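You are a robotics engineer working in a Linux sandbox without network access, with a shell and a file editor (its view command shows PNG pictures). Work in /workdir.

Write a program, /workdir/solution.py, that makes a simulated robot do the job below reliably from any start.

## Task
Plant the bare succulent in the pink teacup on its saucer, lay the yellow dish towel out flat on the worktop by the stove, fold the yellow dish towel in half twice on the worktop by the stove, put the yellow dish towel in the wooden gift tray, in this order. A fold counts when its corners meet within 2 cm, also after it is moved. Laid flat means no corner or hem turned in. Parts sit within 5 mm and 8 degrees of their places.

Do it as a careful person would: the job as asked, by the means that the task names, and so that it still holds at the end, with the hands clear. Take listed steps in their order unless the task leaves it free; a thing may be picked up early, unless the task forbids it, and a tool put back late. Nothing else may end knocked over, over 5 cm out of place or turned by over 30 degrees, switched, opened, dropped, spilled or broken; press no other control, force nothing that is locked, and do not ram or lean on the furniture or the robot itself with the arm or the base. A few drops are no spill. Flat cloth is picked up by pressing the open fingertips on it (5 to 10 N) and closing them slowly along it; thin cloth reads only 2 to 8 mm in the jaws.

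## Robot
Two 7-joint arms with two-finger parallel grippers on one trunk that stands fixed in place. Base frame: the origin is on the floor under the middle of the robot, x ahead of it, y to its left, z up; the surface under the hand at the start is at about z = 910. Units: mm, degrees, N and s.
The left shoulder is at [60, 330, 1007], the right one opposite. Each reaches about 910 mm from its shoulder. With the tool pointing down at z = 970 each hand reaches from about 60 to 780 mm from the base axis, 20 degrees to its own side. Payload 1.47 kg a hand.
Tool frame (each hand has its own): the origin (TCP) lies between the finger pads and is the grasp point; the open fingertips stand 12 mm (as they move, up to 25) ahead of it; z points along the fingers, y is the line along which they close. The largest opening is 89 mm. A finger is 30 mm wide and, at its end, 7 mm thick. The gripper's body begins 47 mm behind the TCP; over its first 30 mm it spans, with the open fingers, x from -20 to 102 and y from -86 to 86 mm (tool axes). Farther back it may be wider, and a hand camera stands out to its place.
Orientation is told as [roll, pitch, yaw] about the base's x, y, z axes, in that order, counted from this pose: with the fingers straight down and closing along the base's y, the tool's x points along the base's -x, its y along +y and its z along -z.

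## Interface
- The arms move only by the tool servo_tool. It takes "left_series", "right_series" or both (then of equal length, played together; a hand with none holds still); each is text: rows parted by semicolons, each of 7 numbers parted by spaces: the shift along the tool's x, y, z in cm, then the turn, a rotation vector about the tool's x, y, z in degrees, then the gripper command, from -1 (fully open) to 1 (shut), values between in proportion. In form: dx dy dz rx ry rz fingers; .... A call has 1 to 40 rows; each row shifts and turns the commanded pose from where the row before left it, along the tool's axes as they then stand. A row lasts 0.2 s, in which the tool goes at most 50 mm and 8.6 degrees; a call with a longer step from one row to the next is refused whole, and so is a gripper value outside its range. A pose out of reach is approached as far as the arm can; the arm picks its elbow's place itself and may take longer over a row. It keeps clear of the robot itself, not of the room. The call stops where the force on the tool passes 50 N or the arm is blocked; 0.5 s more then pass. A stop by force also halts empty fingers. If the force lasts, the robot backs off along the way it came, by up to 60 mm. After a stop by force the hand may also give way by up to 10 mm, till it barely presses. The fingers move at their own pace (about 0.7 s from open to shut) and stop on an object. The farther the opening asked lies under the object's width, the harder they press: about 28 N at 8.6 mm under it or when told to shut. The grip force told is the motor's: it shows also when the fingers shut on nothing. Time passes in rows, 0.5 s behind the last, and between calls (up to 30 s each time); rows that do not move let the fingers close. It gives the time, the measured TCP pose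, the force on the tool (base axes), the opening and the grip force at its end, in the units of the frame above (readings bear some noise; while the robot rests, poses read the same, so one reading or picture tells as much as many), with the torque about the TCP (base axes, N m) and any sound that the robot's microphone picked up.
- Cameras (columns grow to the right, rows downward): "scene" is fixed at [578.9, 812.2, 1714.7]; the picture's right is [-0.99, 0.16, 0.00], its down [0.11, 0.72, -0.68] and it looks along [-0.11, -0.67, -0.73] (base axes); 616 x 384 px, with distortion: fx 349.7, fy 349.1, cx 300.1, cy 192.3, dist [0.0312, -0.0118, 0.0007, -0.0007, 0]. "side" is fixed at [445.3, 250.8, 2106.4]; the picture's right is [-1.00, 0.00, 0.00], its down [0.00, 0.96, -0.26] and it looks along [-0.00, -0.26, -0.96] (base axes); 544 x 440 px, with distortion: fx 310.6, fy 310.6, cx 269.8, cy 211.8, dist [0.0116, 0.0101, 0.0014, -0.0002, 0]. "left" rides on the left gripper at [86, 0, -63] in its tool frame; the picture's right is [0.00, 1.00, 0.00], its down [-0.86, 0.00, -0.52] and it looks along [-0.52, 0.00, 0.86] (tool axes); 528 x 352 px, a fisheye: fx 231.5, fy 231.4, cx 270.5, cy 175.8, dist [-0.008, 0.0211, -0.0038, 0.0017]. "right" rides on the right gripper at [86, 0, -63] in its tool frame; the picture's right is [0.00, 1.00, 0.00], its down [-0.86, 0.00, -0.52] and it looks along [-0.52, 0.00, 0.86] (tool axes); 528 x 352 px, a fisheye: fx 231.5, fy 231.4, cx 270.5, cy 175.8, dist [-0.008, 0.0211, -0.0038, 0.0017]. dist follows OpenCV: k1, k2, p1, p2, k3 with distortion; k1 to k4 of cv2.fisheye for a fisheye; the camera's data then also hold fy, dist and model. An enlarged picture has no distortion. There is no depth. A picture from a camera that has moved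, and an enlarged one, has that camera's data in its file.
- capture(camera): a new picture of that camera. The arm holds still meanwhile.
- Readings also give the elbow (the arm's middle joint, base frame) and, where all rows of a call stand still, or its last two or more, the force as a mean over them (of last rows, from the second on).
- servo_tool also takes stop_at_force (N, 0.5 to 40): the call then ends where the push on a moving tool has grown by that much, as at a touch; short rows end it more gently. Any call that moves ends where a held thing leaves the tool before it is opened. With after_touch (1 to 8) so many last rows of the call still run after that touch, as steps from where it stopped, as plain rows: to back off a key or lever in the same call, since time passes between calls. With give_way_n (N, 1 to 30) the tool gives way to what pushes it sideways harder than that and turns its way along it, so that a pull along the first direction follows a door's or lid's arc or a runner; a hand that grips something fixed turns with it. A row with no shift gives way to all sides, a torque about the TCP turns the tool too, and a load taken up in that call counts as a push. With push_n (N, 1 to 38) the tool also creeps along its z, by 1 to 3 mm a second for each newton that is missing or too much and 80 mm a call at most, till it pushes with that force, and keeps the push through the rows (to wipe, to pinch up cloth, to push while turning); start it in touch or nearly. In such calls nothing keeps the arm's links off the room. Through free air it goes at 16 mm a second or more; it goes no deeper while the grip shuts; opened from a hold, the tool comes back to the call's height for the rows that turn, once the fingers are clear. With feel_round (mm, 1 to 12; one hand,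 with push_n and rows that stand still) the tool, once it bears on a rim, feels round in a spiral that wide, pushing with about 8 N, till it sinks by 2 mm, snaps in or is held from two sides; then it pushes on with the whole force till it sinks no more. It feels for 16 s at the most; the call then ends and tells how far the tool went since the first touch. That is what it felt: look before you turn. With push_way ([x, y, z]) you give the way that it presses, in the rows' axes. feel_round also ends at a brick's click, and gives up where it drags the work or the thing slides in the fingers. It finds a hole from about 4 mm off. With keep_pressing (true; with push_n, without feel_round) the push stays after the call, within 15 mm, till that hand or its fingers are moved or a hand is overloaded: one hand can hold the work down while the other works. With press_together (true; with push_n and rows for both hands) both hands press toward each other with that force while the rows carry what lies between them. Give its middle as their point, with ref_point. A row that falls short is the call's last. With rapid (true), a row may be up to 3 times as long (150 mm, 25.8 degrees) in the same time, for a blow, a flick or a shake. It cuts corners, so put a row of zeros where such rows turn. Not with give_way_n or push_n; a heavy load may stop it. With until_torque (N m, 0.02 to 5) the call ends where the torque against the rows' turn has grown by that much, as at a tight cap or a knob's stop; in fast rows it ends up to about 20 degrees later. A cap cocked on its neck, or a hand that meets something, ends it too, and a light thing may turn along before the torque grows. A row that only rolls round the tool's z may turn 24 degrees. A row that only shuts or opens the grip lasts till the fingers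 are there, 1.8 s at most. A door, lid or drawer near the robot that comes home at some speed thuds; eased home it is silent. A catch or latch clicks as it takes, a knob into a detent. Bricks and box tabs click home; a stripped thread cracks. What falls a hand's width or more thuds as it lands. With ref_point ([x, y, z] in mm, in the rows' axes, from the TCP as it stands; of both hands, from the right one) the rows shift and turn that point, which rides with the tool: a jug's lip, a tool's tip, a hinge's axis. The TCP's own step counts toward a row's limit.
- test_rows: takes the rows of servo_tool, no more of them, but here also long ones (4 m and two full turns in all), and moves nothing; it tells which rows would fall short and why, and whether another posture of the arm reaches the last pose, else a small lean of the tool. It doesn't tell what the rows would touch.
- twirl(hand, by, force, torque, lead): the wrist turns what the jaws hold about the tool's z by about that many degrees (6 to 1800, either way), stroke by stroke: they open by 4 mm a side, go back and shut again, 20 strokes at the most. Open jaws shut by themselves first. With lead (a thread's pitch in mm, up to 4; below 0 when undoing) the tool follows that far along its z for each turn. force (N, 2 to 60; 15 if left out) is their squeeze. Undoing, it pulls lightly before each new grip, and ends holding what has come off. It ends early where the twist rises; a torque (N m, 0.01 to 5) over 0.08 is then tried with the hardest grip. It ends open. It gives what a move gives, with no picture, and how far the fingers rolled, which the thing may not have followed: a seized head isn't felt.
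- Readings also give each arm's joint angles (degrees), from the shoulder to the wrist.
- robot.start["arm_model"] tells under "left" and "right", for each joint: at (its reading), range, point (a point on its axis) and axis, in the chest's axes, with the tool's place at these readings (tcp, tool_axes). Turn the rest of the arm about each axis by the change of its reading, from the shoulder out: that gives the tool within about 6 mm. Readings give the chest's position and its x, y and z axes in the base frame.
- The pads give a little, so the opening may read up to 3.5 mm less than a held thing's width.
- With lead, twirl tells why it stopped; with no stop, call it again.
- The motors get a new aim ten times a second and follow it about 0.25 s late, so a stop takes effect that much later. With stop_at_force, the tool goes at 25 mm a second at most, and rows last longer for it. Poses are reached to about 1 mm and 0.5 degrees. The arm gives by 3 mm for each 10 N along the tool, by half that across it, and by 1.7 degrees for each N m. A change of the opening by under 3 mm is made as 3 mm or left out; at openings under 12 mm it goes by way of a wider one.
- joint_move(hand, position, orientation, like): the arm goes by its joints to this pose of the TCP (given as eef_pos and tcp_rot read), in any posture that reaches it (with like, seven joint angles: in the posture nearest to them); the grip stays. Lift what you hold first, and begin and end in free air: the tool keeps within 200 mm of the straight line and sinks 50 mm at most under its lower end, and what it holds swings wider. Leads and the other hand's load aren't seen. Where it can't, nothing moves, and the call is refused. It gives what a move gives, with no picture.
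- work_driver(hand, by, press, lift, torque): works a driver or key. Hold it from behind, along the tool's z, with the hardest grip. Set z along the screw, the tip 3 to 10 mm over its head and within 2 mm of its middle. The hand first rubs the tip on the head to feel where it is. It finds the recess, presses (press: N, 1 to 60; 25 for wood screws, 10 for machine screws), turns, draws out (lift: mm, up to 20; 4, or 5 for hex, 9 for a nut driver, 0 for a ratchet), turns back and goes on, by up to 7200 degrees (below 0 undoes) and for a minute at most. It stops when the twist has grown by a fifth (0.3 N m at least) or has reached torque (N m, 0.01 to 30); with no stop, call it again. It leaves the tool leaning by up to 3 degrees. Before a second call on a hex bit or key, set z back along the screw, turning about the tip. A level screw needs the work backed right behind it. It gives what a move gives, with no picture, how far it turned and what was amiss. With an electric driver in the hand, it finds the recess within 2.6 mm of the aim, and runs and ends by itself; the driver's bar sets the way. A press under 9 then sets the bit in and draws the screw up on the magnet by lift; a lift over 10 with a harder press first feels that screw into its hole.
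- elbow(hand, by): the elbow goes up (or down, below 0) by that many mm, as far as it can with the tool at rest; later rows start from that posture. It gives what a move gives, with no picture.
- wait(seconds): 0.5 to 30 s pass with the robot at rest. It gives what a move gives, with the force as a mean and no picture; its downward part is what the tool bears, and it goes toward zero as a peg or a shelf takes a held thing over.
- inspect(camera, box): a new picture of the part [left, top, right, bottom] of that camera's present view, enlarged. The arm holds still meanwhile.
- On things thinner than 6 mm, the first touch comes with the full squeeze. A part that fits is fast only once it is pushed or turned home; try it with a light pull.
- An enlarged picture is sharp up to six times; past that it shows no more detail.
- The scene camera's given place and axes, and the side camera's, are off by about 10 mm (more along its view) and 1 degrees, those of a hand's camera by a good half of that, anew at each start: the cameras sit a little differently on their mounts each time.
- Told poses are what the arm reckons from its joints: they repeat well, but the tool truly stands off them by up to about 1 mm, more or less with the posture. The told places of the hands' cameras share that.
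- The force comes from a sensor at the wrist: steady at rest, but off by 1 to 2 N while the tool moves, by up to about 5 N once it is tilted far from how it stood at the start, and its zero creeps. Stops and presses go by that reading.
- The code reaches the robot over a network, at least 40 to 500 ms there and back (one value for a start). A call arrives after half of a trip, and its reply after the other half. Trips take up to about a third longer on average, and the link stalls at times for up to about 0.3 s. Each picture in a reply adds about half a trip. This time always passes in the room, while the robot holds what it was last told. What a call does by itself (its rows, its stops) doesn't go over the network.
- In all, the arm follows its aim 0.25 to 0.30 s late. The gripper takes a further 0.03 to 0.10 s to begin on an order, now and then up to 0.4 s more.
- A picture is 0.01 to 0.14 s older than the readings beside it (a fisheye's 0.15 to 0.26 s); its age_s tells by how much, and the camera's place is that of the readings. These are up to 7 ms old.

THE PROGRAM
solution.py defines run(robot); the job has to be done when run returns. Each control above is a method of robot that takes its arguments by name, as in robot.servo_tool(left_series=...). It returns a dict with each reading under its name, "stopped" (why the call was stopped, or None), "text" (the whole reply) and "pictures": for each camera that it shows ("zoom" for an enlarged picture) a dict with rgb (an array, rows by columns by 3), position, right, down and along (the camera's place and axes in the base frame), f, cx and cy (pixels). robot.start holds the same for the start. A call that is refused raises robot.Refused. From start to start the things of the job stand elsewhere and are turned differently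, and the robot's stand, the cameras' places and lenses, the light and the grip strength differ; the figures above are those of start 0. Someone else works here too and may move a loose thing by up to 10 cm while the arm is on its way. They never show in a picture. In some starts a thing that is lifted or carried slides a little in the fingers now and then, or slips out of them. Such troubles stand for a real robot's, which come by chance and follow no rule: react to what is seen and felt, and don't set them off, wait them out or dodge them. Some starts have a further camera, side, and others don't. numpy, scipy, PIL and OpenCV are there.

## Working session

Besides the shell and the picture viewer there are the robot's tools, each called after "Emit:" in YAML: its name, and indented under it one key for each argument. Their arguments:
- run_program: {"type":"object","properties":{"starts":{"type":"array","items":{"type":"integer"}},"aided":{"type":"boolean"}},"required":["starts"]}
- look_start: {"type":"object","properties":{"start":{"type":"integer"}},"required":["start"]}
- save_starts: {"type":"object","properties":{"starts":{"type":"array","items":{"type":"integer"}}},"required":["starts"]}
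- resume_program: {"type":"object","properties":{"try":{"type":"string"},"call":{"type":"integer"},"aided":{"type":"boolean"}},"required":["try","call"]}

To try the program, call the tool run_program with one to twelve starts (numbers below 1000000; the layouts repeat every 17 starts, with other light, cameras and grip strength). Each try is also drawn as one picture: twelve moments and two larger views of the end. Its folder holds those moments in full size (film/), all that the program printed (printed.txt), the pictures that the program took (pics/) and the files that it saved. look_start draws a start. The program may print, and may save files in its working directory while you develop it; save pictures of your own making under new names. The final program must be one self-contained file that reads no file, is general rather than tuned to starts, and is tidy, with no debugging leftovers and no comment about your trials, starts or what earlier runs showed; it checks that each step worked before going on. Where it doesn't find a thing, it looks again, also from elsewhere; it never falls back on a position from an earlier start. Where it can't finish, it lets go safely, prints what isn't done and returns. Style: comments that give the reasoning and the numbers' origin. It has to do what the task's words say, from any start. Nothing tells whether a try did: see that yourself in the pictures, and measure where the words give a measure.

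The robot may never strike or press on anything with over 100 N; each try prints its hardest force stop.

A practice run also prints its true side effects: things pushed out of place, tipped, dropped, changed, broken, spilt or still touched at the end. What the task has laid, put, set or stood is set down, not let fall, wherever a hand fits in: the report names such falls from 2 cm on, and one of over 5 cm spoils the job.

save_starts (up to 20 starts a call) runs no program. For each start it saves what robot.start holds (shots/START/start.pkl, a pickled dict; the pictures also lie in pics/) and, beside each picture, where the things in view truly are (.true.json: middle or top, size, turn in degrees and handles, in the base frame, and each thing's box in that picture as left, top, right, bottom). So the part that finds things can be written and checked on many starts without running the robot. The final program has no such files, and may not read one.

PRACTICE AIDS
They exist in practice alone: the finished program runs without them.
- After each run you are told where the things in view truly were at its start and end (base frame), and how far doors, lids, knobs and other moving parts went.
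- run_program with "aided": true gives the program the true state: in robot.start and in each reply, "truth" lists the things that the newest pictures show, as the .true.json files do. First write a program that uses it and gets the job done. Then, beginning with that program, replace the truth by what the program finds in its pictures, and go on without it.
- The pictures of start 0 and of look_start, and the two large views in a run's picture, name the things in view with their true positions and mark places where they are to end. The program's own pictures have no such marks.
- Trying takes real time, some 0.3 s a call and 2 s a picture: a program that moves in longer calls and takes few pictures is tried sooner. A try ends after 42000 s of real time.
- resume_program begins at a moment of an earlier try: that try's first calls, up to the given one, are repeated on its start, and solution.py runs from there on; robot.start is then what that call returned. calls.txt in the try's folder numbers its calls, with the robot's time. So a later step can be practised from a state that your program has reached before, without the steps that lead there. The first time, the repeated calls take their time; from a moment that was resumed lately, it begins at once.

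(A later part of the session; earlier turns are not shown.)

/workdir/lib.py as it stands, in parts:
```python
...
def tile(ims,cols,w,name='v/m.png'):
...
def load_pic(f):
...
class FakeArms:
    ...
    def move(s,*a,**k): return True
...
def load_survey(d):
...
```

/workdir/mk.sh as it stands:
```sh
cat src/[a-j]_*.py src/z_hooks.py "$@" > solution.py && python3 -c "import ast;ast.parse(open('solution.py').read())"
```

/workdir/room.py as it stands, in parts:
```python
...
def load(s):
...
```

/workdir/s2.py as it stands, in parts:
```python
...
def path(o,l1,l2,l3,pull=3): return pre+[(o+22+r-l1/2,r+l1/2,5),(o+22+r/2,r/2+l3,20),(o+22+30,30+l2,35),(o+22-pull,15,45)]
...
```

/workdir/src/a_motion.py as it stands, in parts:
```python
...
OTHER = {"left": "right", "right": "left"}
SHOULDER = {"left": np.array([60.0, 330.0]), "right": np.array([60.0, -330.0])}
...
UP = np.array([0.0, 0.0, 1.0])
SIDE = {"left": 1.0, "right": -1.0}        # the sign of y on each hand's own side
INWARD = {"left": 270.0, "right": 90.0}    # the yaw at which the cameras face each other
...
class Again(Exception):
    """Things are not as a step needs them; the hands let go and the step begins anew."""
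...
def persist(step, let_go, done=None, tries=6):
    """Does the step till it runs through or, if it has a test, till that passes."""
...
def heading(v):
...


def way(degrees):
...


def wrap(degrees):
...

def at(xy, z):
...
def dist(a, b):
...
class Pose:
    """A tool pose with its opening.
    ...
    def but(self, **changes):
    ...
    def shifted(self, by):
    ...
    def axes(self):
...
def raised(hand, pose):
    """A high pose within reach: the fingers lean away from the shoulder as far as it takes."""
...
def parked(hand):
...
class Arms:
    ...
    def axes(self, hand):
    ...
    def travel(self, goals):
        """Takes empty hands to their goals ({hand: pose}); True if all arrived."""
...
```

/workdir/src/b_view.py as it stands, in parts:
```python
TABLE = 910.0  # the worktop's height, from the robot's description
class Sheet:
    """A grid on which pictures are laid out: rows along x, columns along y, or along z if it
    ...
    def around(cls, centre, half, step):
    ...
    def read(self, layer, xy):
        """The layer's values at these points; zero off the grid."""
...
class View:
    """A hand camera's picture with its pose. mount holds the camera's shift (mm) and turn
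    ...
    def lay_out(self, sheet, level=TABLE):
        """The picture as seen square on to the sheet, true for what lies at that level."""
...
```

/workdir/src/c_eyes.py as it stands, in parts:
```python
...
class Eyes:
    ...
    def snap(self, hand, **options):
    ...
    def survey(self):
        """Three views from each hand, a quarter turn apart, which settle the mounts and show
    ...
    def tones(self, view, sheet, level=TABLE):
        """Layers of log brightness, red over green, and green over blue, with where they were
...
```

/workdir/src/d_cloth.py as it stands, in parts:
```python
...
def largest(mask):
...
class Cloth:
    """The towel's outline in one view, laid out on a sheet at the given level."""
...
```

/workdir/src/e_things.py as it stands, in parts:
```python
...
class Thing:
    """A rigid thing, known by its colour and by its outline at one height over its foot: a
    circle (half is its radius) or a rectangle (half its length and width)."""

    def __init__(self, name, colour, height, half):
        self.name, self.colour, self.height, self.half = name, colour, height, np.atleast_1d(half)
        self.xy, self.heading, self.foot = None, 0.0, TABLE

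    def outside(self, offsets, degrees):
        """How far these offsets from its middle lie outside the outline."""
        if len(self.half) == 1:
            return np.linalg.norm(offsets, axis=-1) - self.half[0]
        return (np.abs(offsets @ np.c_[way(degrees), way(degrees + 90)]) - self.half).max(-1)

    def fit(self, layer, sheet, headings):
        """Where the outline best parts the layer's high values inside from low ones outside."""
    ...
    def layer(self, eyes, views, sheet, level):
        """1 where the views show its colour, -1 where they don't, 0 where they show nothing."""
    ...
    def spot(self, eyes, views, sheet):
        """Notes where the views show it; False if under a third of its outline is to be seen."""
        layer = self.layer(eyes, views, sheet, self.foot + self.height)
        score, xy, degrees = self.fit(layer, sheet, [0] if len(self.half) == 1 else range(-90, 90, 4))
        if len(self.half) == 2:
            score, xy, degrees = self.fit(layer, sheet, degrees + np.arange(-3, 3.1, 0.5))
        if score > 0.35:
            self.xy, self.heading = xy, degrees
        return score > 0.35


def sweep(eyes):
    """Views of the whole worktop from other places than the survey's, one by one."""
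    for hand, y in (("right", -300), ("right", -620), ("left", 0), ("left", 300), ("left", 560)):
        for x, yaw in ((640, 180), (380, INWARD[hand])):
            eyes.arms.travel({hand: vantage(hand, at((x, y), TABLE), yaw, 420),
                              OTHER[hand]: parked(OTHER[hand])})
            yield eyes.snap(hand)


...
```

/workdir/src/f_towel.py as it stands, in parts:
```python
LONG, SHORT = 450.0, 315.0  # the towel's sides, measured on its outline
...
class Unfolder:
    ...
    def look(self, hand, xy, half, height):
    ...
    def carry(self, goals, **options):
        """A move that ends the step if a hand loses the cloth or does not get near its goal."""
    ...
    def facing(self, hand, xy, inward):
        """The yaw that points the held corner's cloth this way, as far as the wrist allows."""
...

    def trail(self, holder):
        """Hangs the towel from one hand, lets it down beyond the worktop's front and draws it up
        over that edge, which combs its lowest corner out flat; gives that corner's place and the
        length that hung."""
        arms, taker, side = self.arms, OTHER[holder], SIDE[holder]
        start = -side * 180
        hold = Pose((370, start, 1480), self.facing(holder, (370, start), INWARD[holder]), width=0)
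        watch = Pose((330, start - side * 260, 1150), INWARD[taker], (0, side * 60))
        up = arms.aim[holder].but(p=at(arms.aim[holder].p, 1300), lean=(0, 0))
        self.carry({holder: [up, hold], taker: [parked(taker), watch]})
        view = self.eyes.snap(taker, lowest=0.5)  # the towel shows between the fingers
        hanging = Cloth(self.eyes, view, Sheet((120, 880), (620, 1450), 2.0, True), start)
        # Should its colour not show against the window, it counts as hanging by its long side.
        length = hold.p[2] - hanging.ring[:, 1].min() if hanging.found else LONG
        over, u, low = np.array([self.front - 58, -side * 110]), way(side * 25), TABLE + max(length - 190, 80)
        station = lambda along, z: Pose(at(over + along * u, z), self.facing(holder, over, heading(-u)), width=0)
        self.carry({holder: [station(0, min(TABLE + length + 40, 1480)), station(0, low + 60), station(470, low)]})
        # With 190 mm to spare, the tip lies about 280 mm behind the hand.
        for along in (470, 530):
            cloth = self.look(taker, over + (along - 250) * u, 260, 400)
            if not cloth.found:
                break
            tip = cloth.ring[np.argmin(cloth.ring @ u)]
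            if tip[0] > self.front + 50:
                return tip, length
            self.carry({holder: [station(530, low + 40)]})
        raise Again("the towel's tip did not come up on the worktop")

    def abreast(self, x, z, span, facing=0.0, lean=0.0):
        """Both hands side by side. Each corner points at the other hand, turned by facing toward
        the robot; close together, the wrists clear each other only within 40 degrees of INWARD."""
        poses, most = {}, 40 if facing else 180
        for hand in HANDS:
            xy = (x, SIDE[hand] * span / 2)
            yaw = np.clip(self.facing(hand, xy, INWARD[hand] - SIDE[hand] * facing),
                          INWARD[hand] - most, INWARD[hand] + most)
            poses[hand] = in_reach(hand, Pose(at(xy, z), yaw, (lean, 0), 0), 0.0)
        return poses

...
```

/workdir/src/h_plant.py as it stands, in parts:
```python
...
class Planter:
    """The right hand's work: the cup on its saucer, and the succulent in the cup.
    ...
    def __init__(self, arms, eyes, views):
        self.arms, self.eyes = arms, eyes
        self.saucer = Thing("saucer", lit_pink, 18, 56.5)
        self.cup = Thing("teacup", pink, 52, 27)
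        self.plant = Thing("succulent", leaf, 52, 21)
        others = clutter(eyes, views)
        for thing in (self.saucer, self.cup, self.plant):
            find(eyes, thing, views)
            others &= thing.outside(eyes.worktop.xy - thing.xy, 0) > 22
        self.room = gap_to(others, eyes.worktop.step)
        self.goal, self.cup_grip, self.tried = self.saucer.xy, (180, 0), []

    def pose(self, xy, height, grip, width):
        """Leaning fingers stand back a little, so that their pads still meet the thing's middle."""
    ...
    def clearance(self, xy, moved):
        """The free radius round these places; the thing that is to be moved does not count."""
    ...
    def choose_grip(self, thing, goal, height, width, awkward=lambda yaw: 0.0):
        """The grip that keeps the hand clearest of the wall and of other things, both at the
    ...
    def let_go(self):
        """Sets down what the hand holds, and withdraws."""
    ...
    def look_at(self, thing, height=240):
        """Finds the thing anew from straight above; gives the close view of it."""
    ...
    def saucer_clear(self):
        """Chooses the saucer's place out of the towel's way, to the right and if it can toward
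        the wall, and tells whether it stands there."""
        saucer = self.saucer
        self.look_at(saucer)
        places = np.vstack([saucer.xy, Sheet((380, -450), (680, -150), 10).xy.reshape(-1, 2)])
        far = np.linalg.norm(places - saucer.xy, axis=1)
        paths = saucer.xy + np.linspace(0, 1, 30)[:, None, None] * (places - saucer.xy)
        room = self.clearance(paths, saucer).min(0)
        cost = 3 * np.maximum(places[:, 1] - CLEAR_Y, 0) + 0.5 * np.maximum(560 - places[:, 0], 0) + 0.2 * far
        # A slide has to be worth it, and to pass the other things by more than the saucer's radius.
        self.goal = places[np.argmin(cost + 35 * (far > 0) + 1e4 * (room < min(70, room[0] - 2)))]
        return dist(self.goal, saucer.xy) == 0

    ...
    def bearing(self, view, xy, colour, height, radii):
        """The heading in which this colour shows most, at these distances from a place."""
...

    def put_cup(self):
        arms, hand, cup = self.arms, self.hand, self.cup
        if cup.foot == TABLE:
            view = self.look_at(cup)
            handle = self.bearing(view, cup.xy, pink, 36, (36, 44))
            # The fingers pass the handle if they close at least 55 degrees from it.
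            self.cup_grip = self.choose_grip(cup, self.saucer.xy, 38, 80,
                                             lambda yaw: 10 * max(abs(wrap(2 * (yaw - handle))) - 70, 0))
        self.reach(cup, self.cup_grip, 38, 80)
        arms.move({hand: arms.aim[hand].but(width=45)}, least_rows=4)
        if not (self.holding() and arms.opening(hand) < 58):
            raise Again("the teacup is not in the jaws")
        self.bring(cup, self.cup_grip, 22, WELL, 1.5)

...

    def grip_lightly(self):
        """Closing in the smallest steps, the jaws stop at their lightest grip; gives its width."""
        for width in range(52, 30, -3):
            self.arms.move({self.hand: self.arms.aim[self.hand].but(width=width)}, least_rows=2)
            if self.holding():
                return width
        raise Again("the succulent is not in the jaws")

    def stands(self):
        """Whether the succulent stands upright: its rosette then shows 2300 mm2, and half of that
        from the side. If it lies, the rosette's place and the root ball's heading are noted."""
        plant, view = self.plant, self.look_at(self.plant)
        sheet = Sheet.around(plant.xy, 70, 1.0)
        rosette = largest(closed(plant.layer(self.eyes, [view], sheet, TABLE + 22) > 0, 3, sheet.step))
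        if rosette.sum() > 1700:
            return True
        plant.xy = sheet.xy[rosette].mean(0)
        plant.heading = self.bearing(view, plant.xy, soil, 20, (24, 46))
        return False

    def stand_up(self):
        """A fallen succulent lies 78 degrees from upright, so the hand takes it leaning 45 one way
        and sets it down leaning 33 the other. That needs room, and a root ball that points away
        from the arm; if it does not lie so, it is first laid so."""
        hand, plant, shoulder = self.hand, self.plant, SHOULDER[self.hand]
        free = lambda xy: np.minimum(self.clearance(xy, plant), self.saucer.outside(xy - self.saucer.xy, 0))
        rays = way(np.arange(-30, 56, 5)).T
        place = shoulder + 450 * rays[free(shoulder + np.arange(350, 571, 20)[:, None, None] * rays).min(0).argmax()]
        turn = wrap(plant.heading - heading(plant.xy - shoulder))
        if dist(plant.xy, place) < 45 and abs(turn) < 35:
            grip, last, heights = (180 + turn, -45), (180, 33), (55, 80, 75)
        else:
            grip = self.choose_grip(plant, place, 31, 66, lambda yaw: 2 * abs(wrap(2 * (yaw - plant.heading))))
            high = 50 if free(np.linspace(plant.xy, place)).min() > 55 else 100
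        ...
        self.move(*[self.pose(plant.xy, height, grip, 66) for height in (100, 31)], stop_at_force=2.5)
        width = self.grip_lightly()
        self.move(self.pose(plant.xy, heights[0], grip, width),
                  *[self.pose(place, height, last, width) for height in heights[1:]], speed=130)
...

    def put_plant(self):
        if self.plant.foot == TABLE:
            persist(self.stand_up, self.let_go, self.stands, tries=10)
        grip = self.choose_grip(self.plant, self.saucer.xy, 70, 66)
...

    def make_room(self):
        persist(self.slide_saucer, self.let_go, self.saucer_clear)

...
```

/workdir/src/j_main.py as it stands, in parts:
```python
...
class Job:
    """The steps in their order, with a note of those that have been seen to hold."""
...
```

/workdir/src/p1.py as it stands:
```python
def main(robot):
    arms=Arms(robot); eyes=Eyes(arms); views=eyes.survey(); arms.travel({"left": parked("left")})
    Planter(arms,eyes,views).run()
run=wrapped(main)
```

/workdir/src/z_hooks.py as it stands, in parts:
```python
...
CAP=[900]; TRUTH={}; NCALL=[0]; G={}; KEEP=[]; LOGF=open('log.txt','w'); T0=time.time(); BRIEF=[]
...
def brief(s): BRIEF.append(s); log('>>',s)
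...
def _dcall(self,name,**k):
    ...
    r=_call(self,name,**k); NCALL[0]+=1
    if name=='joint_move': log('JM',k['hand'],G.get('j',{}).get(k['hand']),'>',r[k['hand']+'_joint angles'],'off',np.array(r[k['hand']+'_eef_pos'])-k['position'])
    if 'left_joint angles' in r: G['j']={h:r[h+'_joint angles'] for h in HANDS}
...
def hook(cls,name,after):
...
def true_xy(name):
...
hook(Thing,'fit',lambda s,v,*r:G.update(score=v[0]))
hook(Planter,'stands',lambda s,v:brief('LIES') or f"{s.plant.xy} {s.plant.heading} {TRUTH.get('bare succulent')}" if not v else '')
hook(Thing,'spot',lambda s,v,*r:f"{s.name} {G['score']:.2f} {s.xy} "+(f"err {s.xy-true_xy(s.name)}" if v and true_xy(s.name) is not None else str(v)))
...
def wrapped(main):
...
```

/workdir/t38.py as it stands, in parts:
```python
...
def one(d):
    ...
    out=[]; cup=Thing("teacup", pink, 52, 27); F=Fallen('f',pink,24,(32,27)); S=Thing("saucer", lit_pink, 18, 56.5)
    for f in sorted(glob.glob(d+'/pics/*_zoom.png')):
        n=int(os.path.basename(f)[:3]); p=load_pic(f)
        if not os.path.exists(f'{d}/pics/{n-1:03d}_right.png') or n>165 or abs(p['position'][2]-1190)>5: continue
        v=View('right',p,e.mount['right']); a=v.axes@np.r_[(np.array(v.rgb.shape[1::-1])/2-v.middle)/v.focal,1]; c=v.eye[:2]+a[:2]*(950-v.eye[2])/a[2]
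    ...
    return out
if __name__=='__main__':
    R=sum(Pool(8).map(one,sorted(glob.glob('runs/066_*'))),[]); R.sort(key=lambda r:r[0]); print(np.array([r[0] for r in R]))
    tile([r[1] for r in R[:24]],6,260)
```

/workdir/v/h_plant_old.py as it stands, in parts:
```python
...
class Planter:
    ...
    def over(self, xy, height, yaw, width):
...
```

View /workdir/v/m.png

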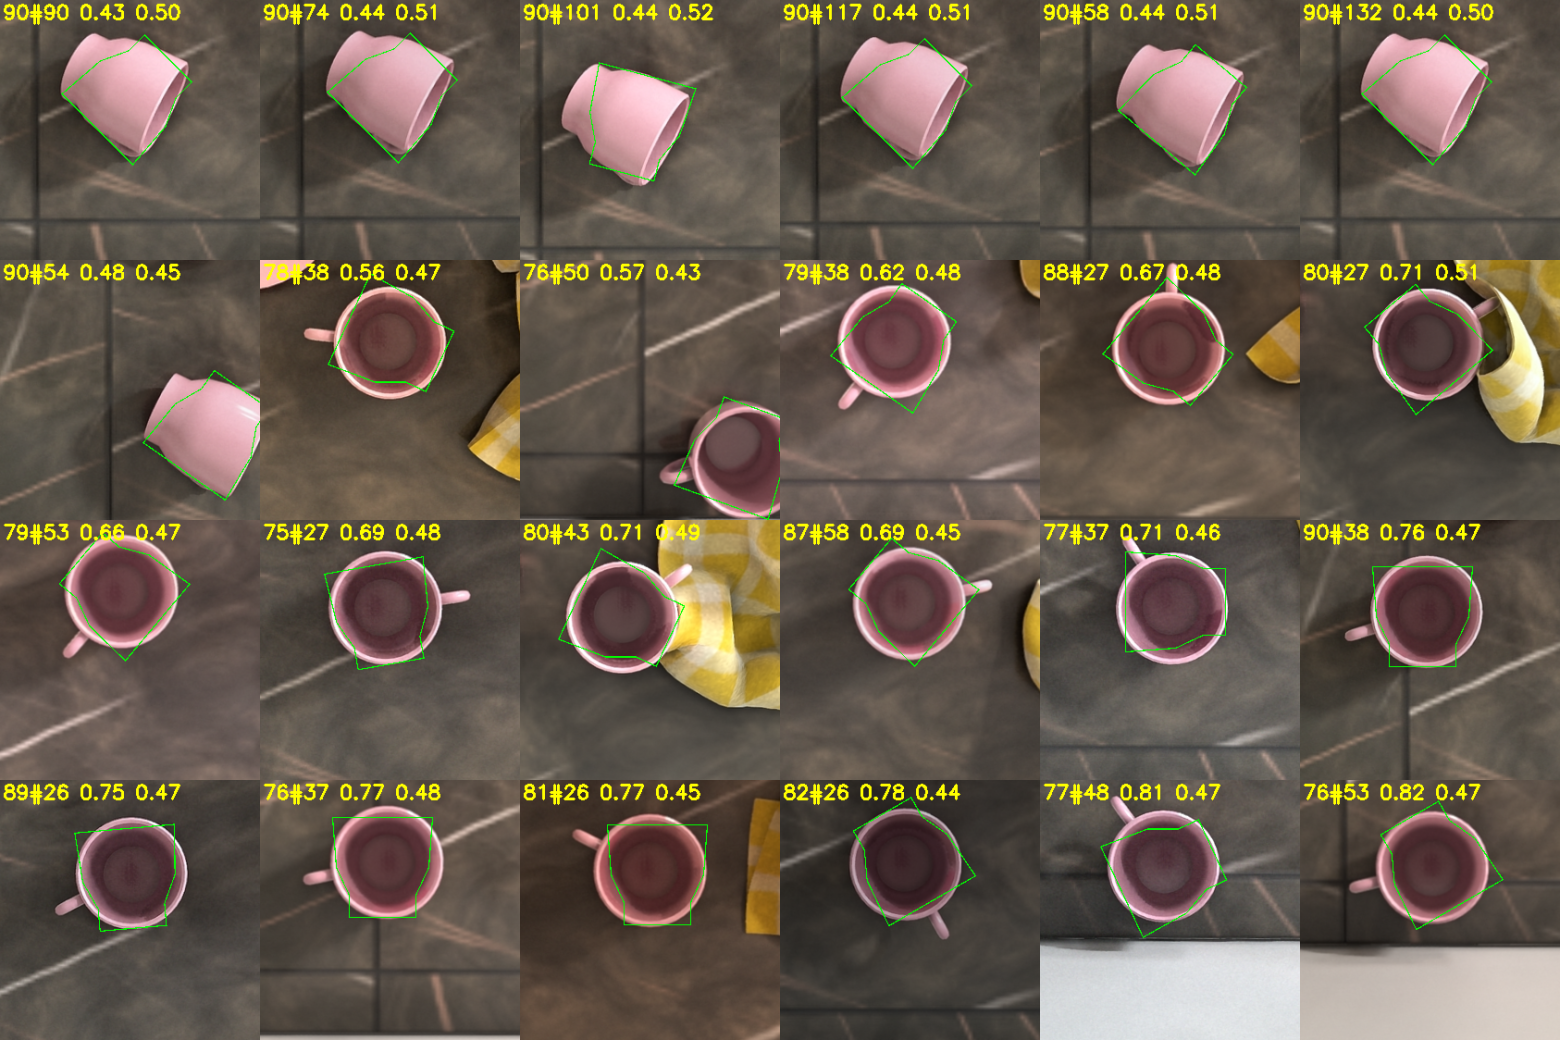

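```bash
cd /workdir; cat > t39.py <<'E'
from lib import *
d='runs/066_start90'
e,V,T=load_survey(d); e.cast=pickle.load(open(d+'/svy.pkl','rb'))[1]
cup=Thing("teacup", lit_pink, 52, 27); ims=[]
for n in (58,101,139,142,148,153,160):
    p=load_pic(f'{d}/pics/{n:03d}_zoom.png'); v=View('right',p,e.mount['right']); a=v.axes@np.r_[(np.array(v.rgb.shape[1::-1])/2-v.middle)/v.focal,1]; c=v.eye[:2]+a[:2]*(950-v.eye[2])/a[2]
    s=Sheet.around(c,110,1.0); L=cup.layer(e,[v],s,934); ims+=[v.lay_out(s,934)[0],np.uint8((L+1)*127)]
    if n in (58,101):
        m=largest(L>0); P=s.xy[m]; cen=P.mean(0)
        best=min(range(0,180),key=lambda h:np.abs(s.read(m,cen+(P-cen)-2*np.outer((P-cen)@way(h+90),way(h+90)))-1).mean())
        al,ac=(P-cen)@way(best),(P-cen)@way(best+90)
        print(n,cen,best,[(k,round(ac[abs(al-k)<1].min()),round(ac[abs(al-k)<1].max())) for k in range(-36,37,3) if (abs(al-k)<1).any()])
tile(ims,6,260)
E
python3 t39.py
```

```text
58 [ 713.49 -288.04] 63 [(-33, -10, 11), (-30, -19, 18), (-27, -20, 20), (-24, -19, 20), (-21, -20, 20), (-18, -21, 22), (-15, -22, 24), (-12, -24, 25), (-9, -25, 26), (-6, -26, 27), (-3, -26, 28), (0, -27, 28), (3, -28, 28), (6, -29, 29), (9, -30, 29), (12, -30, 28), (15, -31, 29), (18, -31, 29), (21, -30, 30), (24, -28, 29), (27, -24, 25)]
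101 [ 711.82 -289.31] 60 [(-33, -11, 8), (-30, -19, 18), (-27, -20, 19), (-24, -20, 20), (-21, -20, 20), (-18, -21, 21), (-15, -23, 23), (-12, -25, 25), (-9, -26, 25), (-6, -26, 27), (-3, -27, 28), (0, -27, 28), (3, -28, 28), (6, -27, 29), (9, -28, 28), (12, -28, 29), (15, -29, 28), (18, -28, 29), (21, -29, 29), (24, -28, 28), (27, -26, 23), (30, -13, 8)]
```

View /workdir/v/m.png

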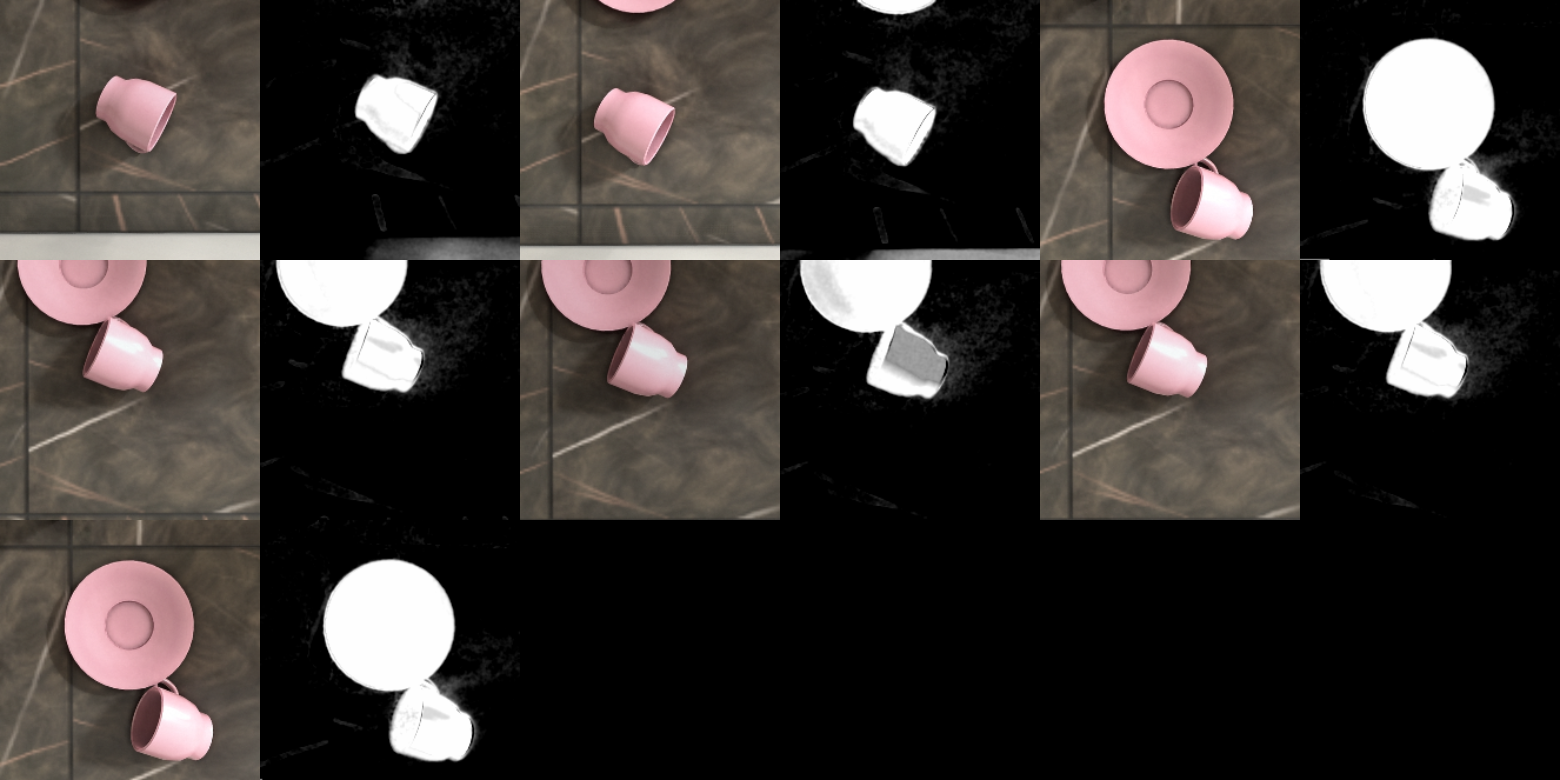

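```bash
cd /workdir && python3 - <<'E'
def sub(p,a,b):
    s=open(p).read(); assert s.count(a)==1,(p,a,s.count(a)); open(p,'w').write(s.replace(a,b))
p='src/e_things.py'
sub(p,'''circle (half is its radius) or a rectangle (half its length and width)."""

''','''circle (half is its radius) or a rectangle (half its length and width)."""

    turns = range(-90, 90, 4)  # the headings at which an outline that is not round is tried

''')
sub(p,"[0] if len(self.half) == 1 else range(-90, 90, 4))","[0] if len(self.half) == 1 else self.turns)")
sub(p,'''def sweep(eyes):''','''class Toppled(Thing):
    """The teacup as seen from above when it may lie on its side. Its heading is its foot's."""

    turns = range(0, 360, 5)

    def __init__(self, cup):
        super().__init__(cup.name, lit_pink, 26, (33, 29))
        self.cup, self.stands = cup, True

    def outside(self, offsets, degrees):
        """Measured on its pictures: 63 mm between its bowed ends, and from 57 to 40 mm wide."""
        along, across = np.moveaxis(offsets @ np.c_[way(degrees), way(degrees + 90)], -1, 0)
        return np.maximum(np.abs(along - 1.5) - 31.5 + across ** 2 / 140,
                          np.abs(across) - np.interp(along, (-20, 5, 21), (28.5, 27, 20)))

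    def spot(self, eyes, views, sheet):
        """Standing, it is about 0.8 darker inside than on its rim; lying, it is light all over."""
        cup = self.cup
        self.stands = cup.spot(eyes, views, sheet)
        if self.stands:
            light, out = eyes.tones(views[0], sheet, TABLE + cup.height)[0], cup.outside(sheet.xy - cup.xy, 0)
            self.stands = np.percentile(light[out < 0], 90) - np.median(light[out < -12]) > 0.35
            self.xy = cup.xy
        return self.stands or super().spot(eyes, views, sheet)


def sweep(eyes):''')
p='src/h_plant.py'
sub(p,'''        self.plant = Thing("succulent", leaf, 52, 21)
''','''        self.plant = Thing("succulent", leaf, 52, 21)
        self.toppled = Toppled(self.cup)
''')
sub(p,'''        # A slide has to be worth it,''','''        if not self.toppled.stands:  # the fingers need the worktop on both sides of a lying cup
            cost += 10 * np.maximum(125 - np.linalg.norm(places - self.cup.xy, axis=1), 0)
        # A slide has to be worth it,''')
sub(p,'''    def put_cup(self):
        arms, hand, cup = self.arms, self.hand, self.cup
        if cup.foot == TABLE:
            view = self.look_at(cup)
            handle = self.bearing(view, cup.xy, pink, 36, (36, 44))
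            # The fingers pass the handle if they close at least 55 degrees from it.
            self.cup_grip = self.choose_grip(cup, self.saucer.xy, 38, 80,
                                             lambda yaw: 10 * max(abs(wrap(2 * (yaw - handle))) - 70, 0))
''','''    def cup_stands(self):
        """Whether the teacup stands upright. Its place is noted, and the heading of its handle or,
        if it lies, of its foot."""
        cup, toppled = self.cup, self.toppled
        toppled.xy = cup.xy
        view = self.look_at(toppled)
        cup.xy = toppled.xy
        cup.heading = self.bearing(view, cup.xy, pink, 36, (36, 44)) if toppled.stands else toppled.heading
        return toppled.stands

    def right_cup(self):
        if dist(self.cup.xy, self.saucer.xy) < 115:
            self.make_room()
            if self.cup_stands():
                return
        self.stand_up(self.cup, 35, 80)

    def put_cup(self):
        arms, hand, cup = self.arms, self.hand, self.cup
        if cup.foot == TABLE:
            persist(self.right_cup, self.let_go, self.cup_stands, tries=10)
            # The fingers pass the handle if they close at least 55 degrees from it.
            self.cup_grip = self.choose_grip(cup, self.saucer.xy, 38, 80,
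                                             lambda yaw: 10 * max(abs(wrap(2 * (yaw - cup.heading))) - 70, 0))
''')
s=open(p).read()
a=s.index("    def grip_lightly(self):"); b=s.index("    def make_room(self):")
t=s[a:b]
t=t.replace("def grip_lightly(self):","def grip_lightly(self, thing):").replace('raise Again("the succulent is not in the jaws")','raise Again(f"the {thing.name} is not in the jaws")')
t=t.replace("def stands(self):","def plant_stands(self):")
i=t.index("    def stand_up(self):"); j=t.index("    def put_plant(self):")
t=t[:i]+'''    def stand_up(self, thing, height, width):
        """The succulent and the teacup both lie about 78 degrees from upright, so the hand takes
        them leaning 45 one way and sets them down leaning 33 the other. That needs room, and a foot
        that points away from the arm; if the thing does not lie so, it is first laid so."""
        hand, shoulder = self.hand, SHOULDER[self.hand]
        free = lambda xy: np.minimum(self.clearance(xy, thing), self.saucer.outside(xy - self.saucer.xy, 0))
        rays = way(np.arange(-30, 56, 5)).T
        place = shoulder + 450 * rays[free(shoulder + np.arange(350, 571, 20)[:, None, None] * rays).min(0).argmax()]
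        turn = wrap(thing.heading - heading(thing.xy - shoulder))
        if dist(thing.xy, place) < 45 and abs(turn) < 35:
            grip, last, heights = (180 + turn, -45), (180, 33), (55, 80, 75)
        else:
            grip = self.choose_grip(thing, place, height, width, lambda yaw: 2 * abs(wrap(2 * (yaw - thing.heading))))
            high = 50 if free(np.linspace(thing.xy, place)).min() > 55 else 100
            last, heights = (np.clip((grip[0] - turn) % 360, 12, 348), grip[1]), (high, high, 42)
        # It may have rolled against something tall, so the hand feels its way down from high up.
        self.arms.travel({hand: raised(hand, self.pose(thing.xy, 240, grip, width))})
        self.move(*[self.pose(thing.xy, z, grip, width) for z in (100, height)], stop_at_force=2.5)
        width = self.grip_lightly(thing)
        self.move(self.pose(thing.xy, heights[0], grip, width),
                  *[self.pose(place, z, last, width) for z in heights[1:]], speed=130)
        thing.xy = place
        self.let_go()

'''+t[j:]
t=t.replace("persist(self.stand_up, self.let_go, self.stands, tries=10)","persist(lambda: self.stand_up(self.plant, 31, 66), self.let_go, self.plant_stands, tries=10)").replace("        self.grip_lightly()\n","        self.grip_lightly(self.plant)\n")
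open(p,'w').write(s[:a]+t+s[b:])

p='src/f_towel.py'; s=open(p).read()
a=s.index("    def trail(self, holder):"); b=s.index("    def abreast(")
s=s[:a]+'''    def trail(self, holder):
        """Hangs the towel from one hand and trails it along the worktop, which lays its lowest
        corner out; gives that corner's place and the length that hung. Held by one hand only, it
        stays well over the worktop, so that a slip does not put it on the floor."""
        arms, taker, side = self.arms, OTHER[holder], SIDE[holder]
        start, u = np.array([self.front + 135, -side * 180]), way(side * 42)
        hold = Pose(at(start, 1480), self.facing(holder, start, INWARD[holder]), width=0)
        watch = Pose((330, start[1] - side * 260, 1150), INWARD[taker], (0, side * 60))
        up = arms.aim[holder].but(p=at(arms.aim[holder].p, 1300), lean=(0, 0))
        self.carry({holder: [up, hold], taker: [parked(taker), watch]})
        view = self.eyes.snap(taker, lowest=0.5)  # the towel shows between the fingers
        hanging = Cloth(self.eyes, view, Sheet((120, 880), (620, 1450), 2.0, True), start[1])
        # Should its colour not show against the window, it counts as hanging by its long side.
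        length = hold.p[2] - hanging.ring[:, 1].min() if hanging.found else LONG
        low = TABLE + max(length - 190, 80)
        self.carry({holder: [Pose(at(start + along * u, z), self.facing(holder, start, heading(-u)), width=0)
                             for along, z in ((0, min(TABLE + length + 15, 1480)), (190, low + 20), (400, low))]})
        # With 190 mm to spare, the tip lies about 280 mm behind the hand.
        cloth = self.look(taker, start + 150 * u, 260, 400)
        if not cloth.found:
            raise Again("the towel's tip does not show on the worktop")
        return cloth.ring[np.argmin(cloth.ring @ u)], length

'''+s[b:]
open(p,'w').write(s)
sub('src/z_hooks.py',"hook(Planter,'stands',","hook(Planter,'cup_stands',lambda s,v:f\"{v} {s.cup.xy} h{s.cup.heading:.0f} saucer {s.saucer.xy} {TRUTH.get('pink teacup')}\")\nhook(Planter,'stand_up',lambda s,v,*r:brief('standup'))\nhook(Planter,'slide_saucer',lambda s,v,*r:brief('slide'))\nhook(Planter,'plant_stands',")
open('src/e40.py','w').write('''
def main(robot):
    job=Job(robot); a=job.arms; CAP[0]=800
    views=job.eyes.survey(); a.travel({'left':parked('left')})
    P=Planter(a,job.eyes,views); P.make_room()
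    rng=np.random.default_rng(int(abs(robot.start['left_eef_pos'][0]*10+robot.start['right_eef_pos'][1]*100)))
    real=P.bring
    for k,r in enumerate((125,rng.choice([55,70,85]),rng.choice([0,15,30]))):
        def drop(thing,grip,*rest):
            held=a.aim['right']; 
            spots=[P.saucer.xy+r*way(d) for d in rng.permutation(np.arange(0,360,15))]
            xy=max(spots,key=lambda q:min(P.clearance(q,thing),70)-max(q[0]-640,0))
            tilt=-45 if grip[1]>-12 else 28
            g=(grip[0],tilt)
            P.move(P.pose(thing.xy,100,grip,held.width),P.pose(xy,100,grip,held.width),speed=130)
            a.move({'right':[raised('right',P.pose(xy,h,g,held.width)) for h in (100,88)]})
            a.move({'right':a.aim['right'].but(width=89)},least_rows=4); a.move({'right':a.aim['right'].shifted(60*UP)})
            thing.xy=xy; thing.foot=TABLE
        P.bring=drop
        persist(P.put_cup,P.let_go,tries=4); P.bring=real
        v=P.look_at(P.saucer); t=TRUTH['pink teacup']; s=TRUTH['small pink saucer']
        KEEP.append((f'drop{k}','right',v.picture,P.saucer.xy-100,(201,201),1.0,dict(TRUTH),False,TABLE+18))
        brief(f"|DROP r{r}->{dist(t['centre'][:2],s['centre'][:2]):.0f} tilt{t['tilt']} z{t['centre'][2]-910:.0f}")
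        try: persist(P.put_cup,P.let_go,P.cup_seated,tries=4)
        except Failed as f: brief('FAILED '+str(f)); return
        brief(f"seated{dist(true_xy('teacup'),true_xy('saucer')):.1f}/{TRUTH['pink teacup']['tilt']}")
run=wrapped(main)
''')
E
cat > t40.py <<'E'
from lib import *
from multiprocessing import Pool
def one(d):
    e,V,T=load_survey(d); e.cast=pickle.load(open(d+'/svy.pkl','rb'))[1]
    out=[]; cup=Thing("teacup", pink, 52, 27); F=Toppled(cup); S=Thing("saucer", lit_pink, 18, 56.5)
    for f in sorted(glob.glob(d+'/pics/*_zoom.png')):
        n=int(os.path.basename(f)[:3]); p=load_pic(f)
        if not os.path.exists(f'{d}/pics/{n-1:03d}_right.png') or n>165 or abs(p['position'][2]-1190)>5: continue
        v=View('right',p,e.mount['right']); a=v.axes@np.r_[(np.array(v.rgb.shape[1::-1])/2-v.middle)/v.focal,1]; c=v.eye[:2]+a[:2]*(950-v.eye[2])/a[2]
        sheet=Sheet.around(c,130,1.0)
        if S.spot(e,[v],sheet) and dist(S.xy,c)<35 and S.fit(S.layer(e,[v],sheet,928),sheet,[0])[0]>.6: continue
        if not F.spot(e,[v],sheet) or dist(F.xy,c)>70: continue
        light,o=e.tones(v,sheet,962)[0],cup.outside(sheet.xy-cup.xy,0); hollow=np.percentile(light[o<0],90)-np.median(light[o<-12])
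        sc=F.fit(F.layer(e,[v],sheet,936),sheet,[F.heading])[0]
        s2=Sheet.around(F.xy,70,.5); im=np.ascontiguousarray(v.lay_out(s2,962 if F.stands else 936)[0])
        im[np.abs((cup if F.stands else F).outside(s2.xy-F.xy,F.heading))<.3]=(0,255,0)
        cv2.putText(im,f'{d[-2:]}#{n} {hollow:.2f} {sc:.2f}',(3,20),0,.7,(255,255,0),2); out.append((hollow,im))
    return out
if __name__=='__main__':
    R=sum(Pool(8).map(one,sorted(glob.glob('runs/066_*'))),[]); R.sort(key=lambda r:r[0]); print(np.array([r[0] for r in R]))
    tile([r[1] for r in R[:18]],6,260)
E
python3 t40.py
```

```text
[0.15 0.15 0.15 0.15 0.17 0.17 0.17 0.17 0.18 0.19 0.91 0.92 0.94 0.95 0.95 0.96 0.98 0.98 0.98 1.   1.02 1.02 1.03 1.03 1.05 1.06 1.08]
```

View /workdir/v/m.png

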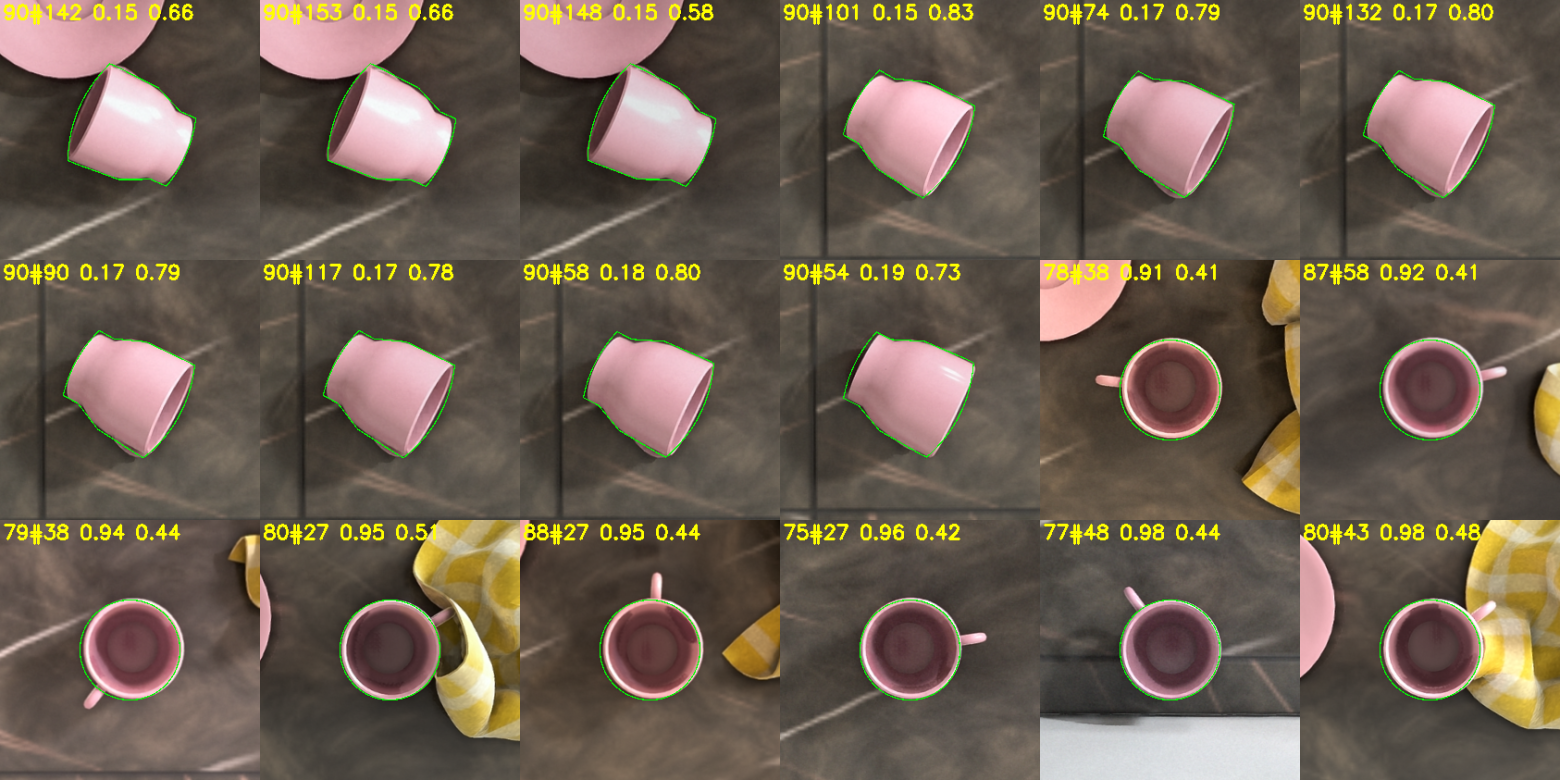

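```bash
cd /workdir && ls src && cat fin.sh mk.sh && wc -l src/*_*.py && cat src/e40.py
```

```text
a_motion.py
b_view.py
c_eyes.py
cal3.py
cal49.py
cal6.py
d_cloth.py
e1.py
e10.py
e11.py
e12.py
e13.py
e14.py
e15.py
e16.py
e17.py
e18.py
e19.py
e2.py
e20.py
e21.py
e22.py
e23.py
e24.py
e25.py
e26.py
e27.py
e28.py
e29.py
e3.py
e30.py
e31.py
e32.py
e33.py
e34.py
e35.py
e36.py
e37.py
e38.py
e39.py
e4.py
e40.py
e5.py
e6.py
e7.py
e8.py
e9.py
e_things.py
f_towel.py
g_fold.py
h_plant.py
i_tray.py
j_main.py
p1.py
x_debug.py
x_exp.py
xlib.py
y_dev.py
z_hooks.py
cat src/[a-j]_*.py > solution.py && python3 -c "import ast;ast.parse(open('solution.py').read())" && python3 /tmp/u.py && wc -l solution.py
cat src/[a-j]_*.py src/z_hooks.py "$@" > solution.py && python3 -c "import ast;ast.parse(open('solution.py').read())"
   268 src/a_motion.py
   124 src/b_view.py
    84 src/c_eyes.py
   140 src/d_cloth.py
   131 src/e_things.py
   285 src/f_towel.py
   314 src/g_fold.py
   295 src/h_plant.py
    60 src/i_tray.py
    87 src/j_main.py
    45 src/x_debug.py
    19 src/x_exp.py
    48 src/y_dev.py
   132 src/z_hooks.py
  2032 total

def main(robot):
    job=Job(robot); a=job.arms; CAP[0]=800
    views=job.eyes.survey(); a.travel({'left':parked('left')})
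    P=Planter(a,job.eyes,views); P.make_room()
    rng=np.random.default_rng(int(abs(robot.start['left_eef_pos'][0]*10+robot.start['right_eef_pos'][1]*100)))
    real=P.bring
    for k,r in enumerate((125,rng.choice([55,70,85]),rng.choice([0,15,30]))):
        def drop(thing,grip,*rest):
            held=a.aim['right']; 
            spots=[P.saucer.xy+r*way(d) for d in rng.permutation(np.arange(0,360,15))]
            xy=max(spots,key=lambda q:min(P.clearance(q,thing),70)-max(q[0]-640,0))
            tilt=-45 if grip[1]>-12 else 28
            g=(grip[0],tilt)
            P.move(P.pose(thing.xy,100,grip,held.width),P.pose(xy,100,grip,held.width),speed=130)
            a.move({'right':[raised('right',P.pose(xy,h,g,held.width)) for h in (100,88)]})
            a.move({'right':a.aim['right'].but(width=89)},least_rows=4); a.move({'right':a.aim['right'].shifted(60*UP)})
            thing.xy=xy; thing.foot=TABLE
        P.bring=drop
        persist(P.put_cup,P.let_go,tries=4); P.bring=real
        v=P.look_at(P.saucer); t=TRUTH['pink teacup']; s=TRUTH['small pink saucer']
        KEEP.append((f'drop{k}','right',v.picture,P.saucer.xy-100,(201,201),1.0,dict(TRUTH),False,TABLE+18))
        brief(f"|DROP r{r}->{dist(t['centre'][:2],s['centre'][:2]):.0f} tilt{t['tilt']} z{t['centre'][2]-910:.0f}")
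        try: persist(P.put_cup,P.let_go,P.cup_seated,tries=4)
        except Failed as f: brief('FAILED '+str(f)); return
        brief(f"seated{dist(true_xy('teacup'),true_xy('saucer')):.1f}/{TRUTH['pink teacup']['tilt']}")
run=wrapped(main)
```

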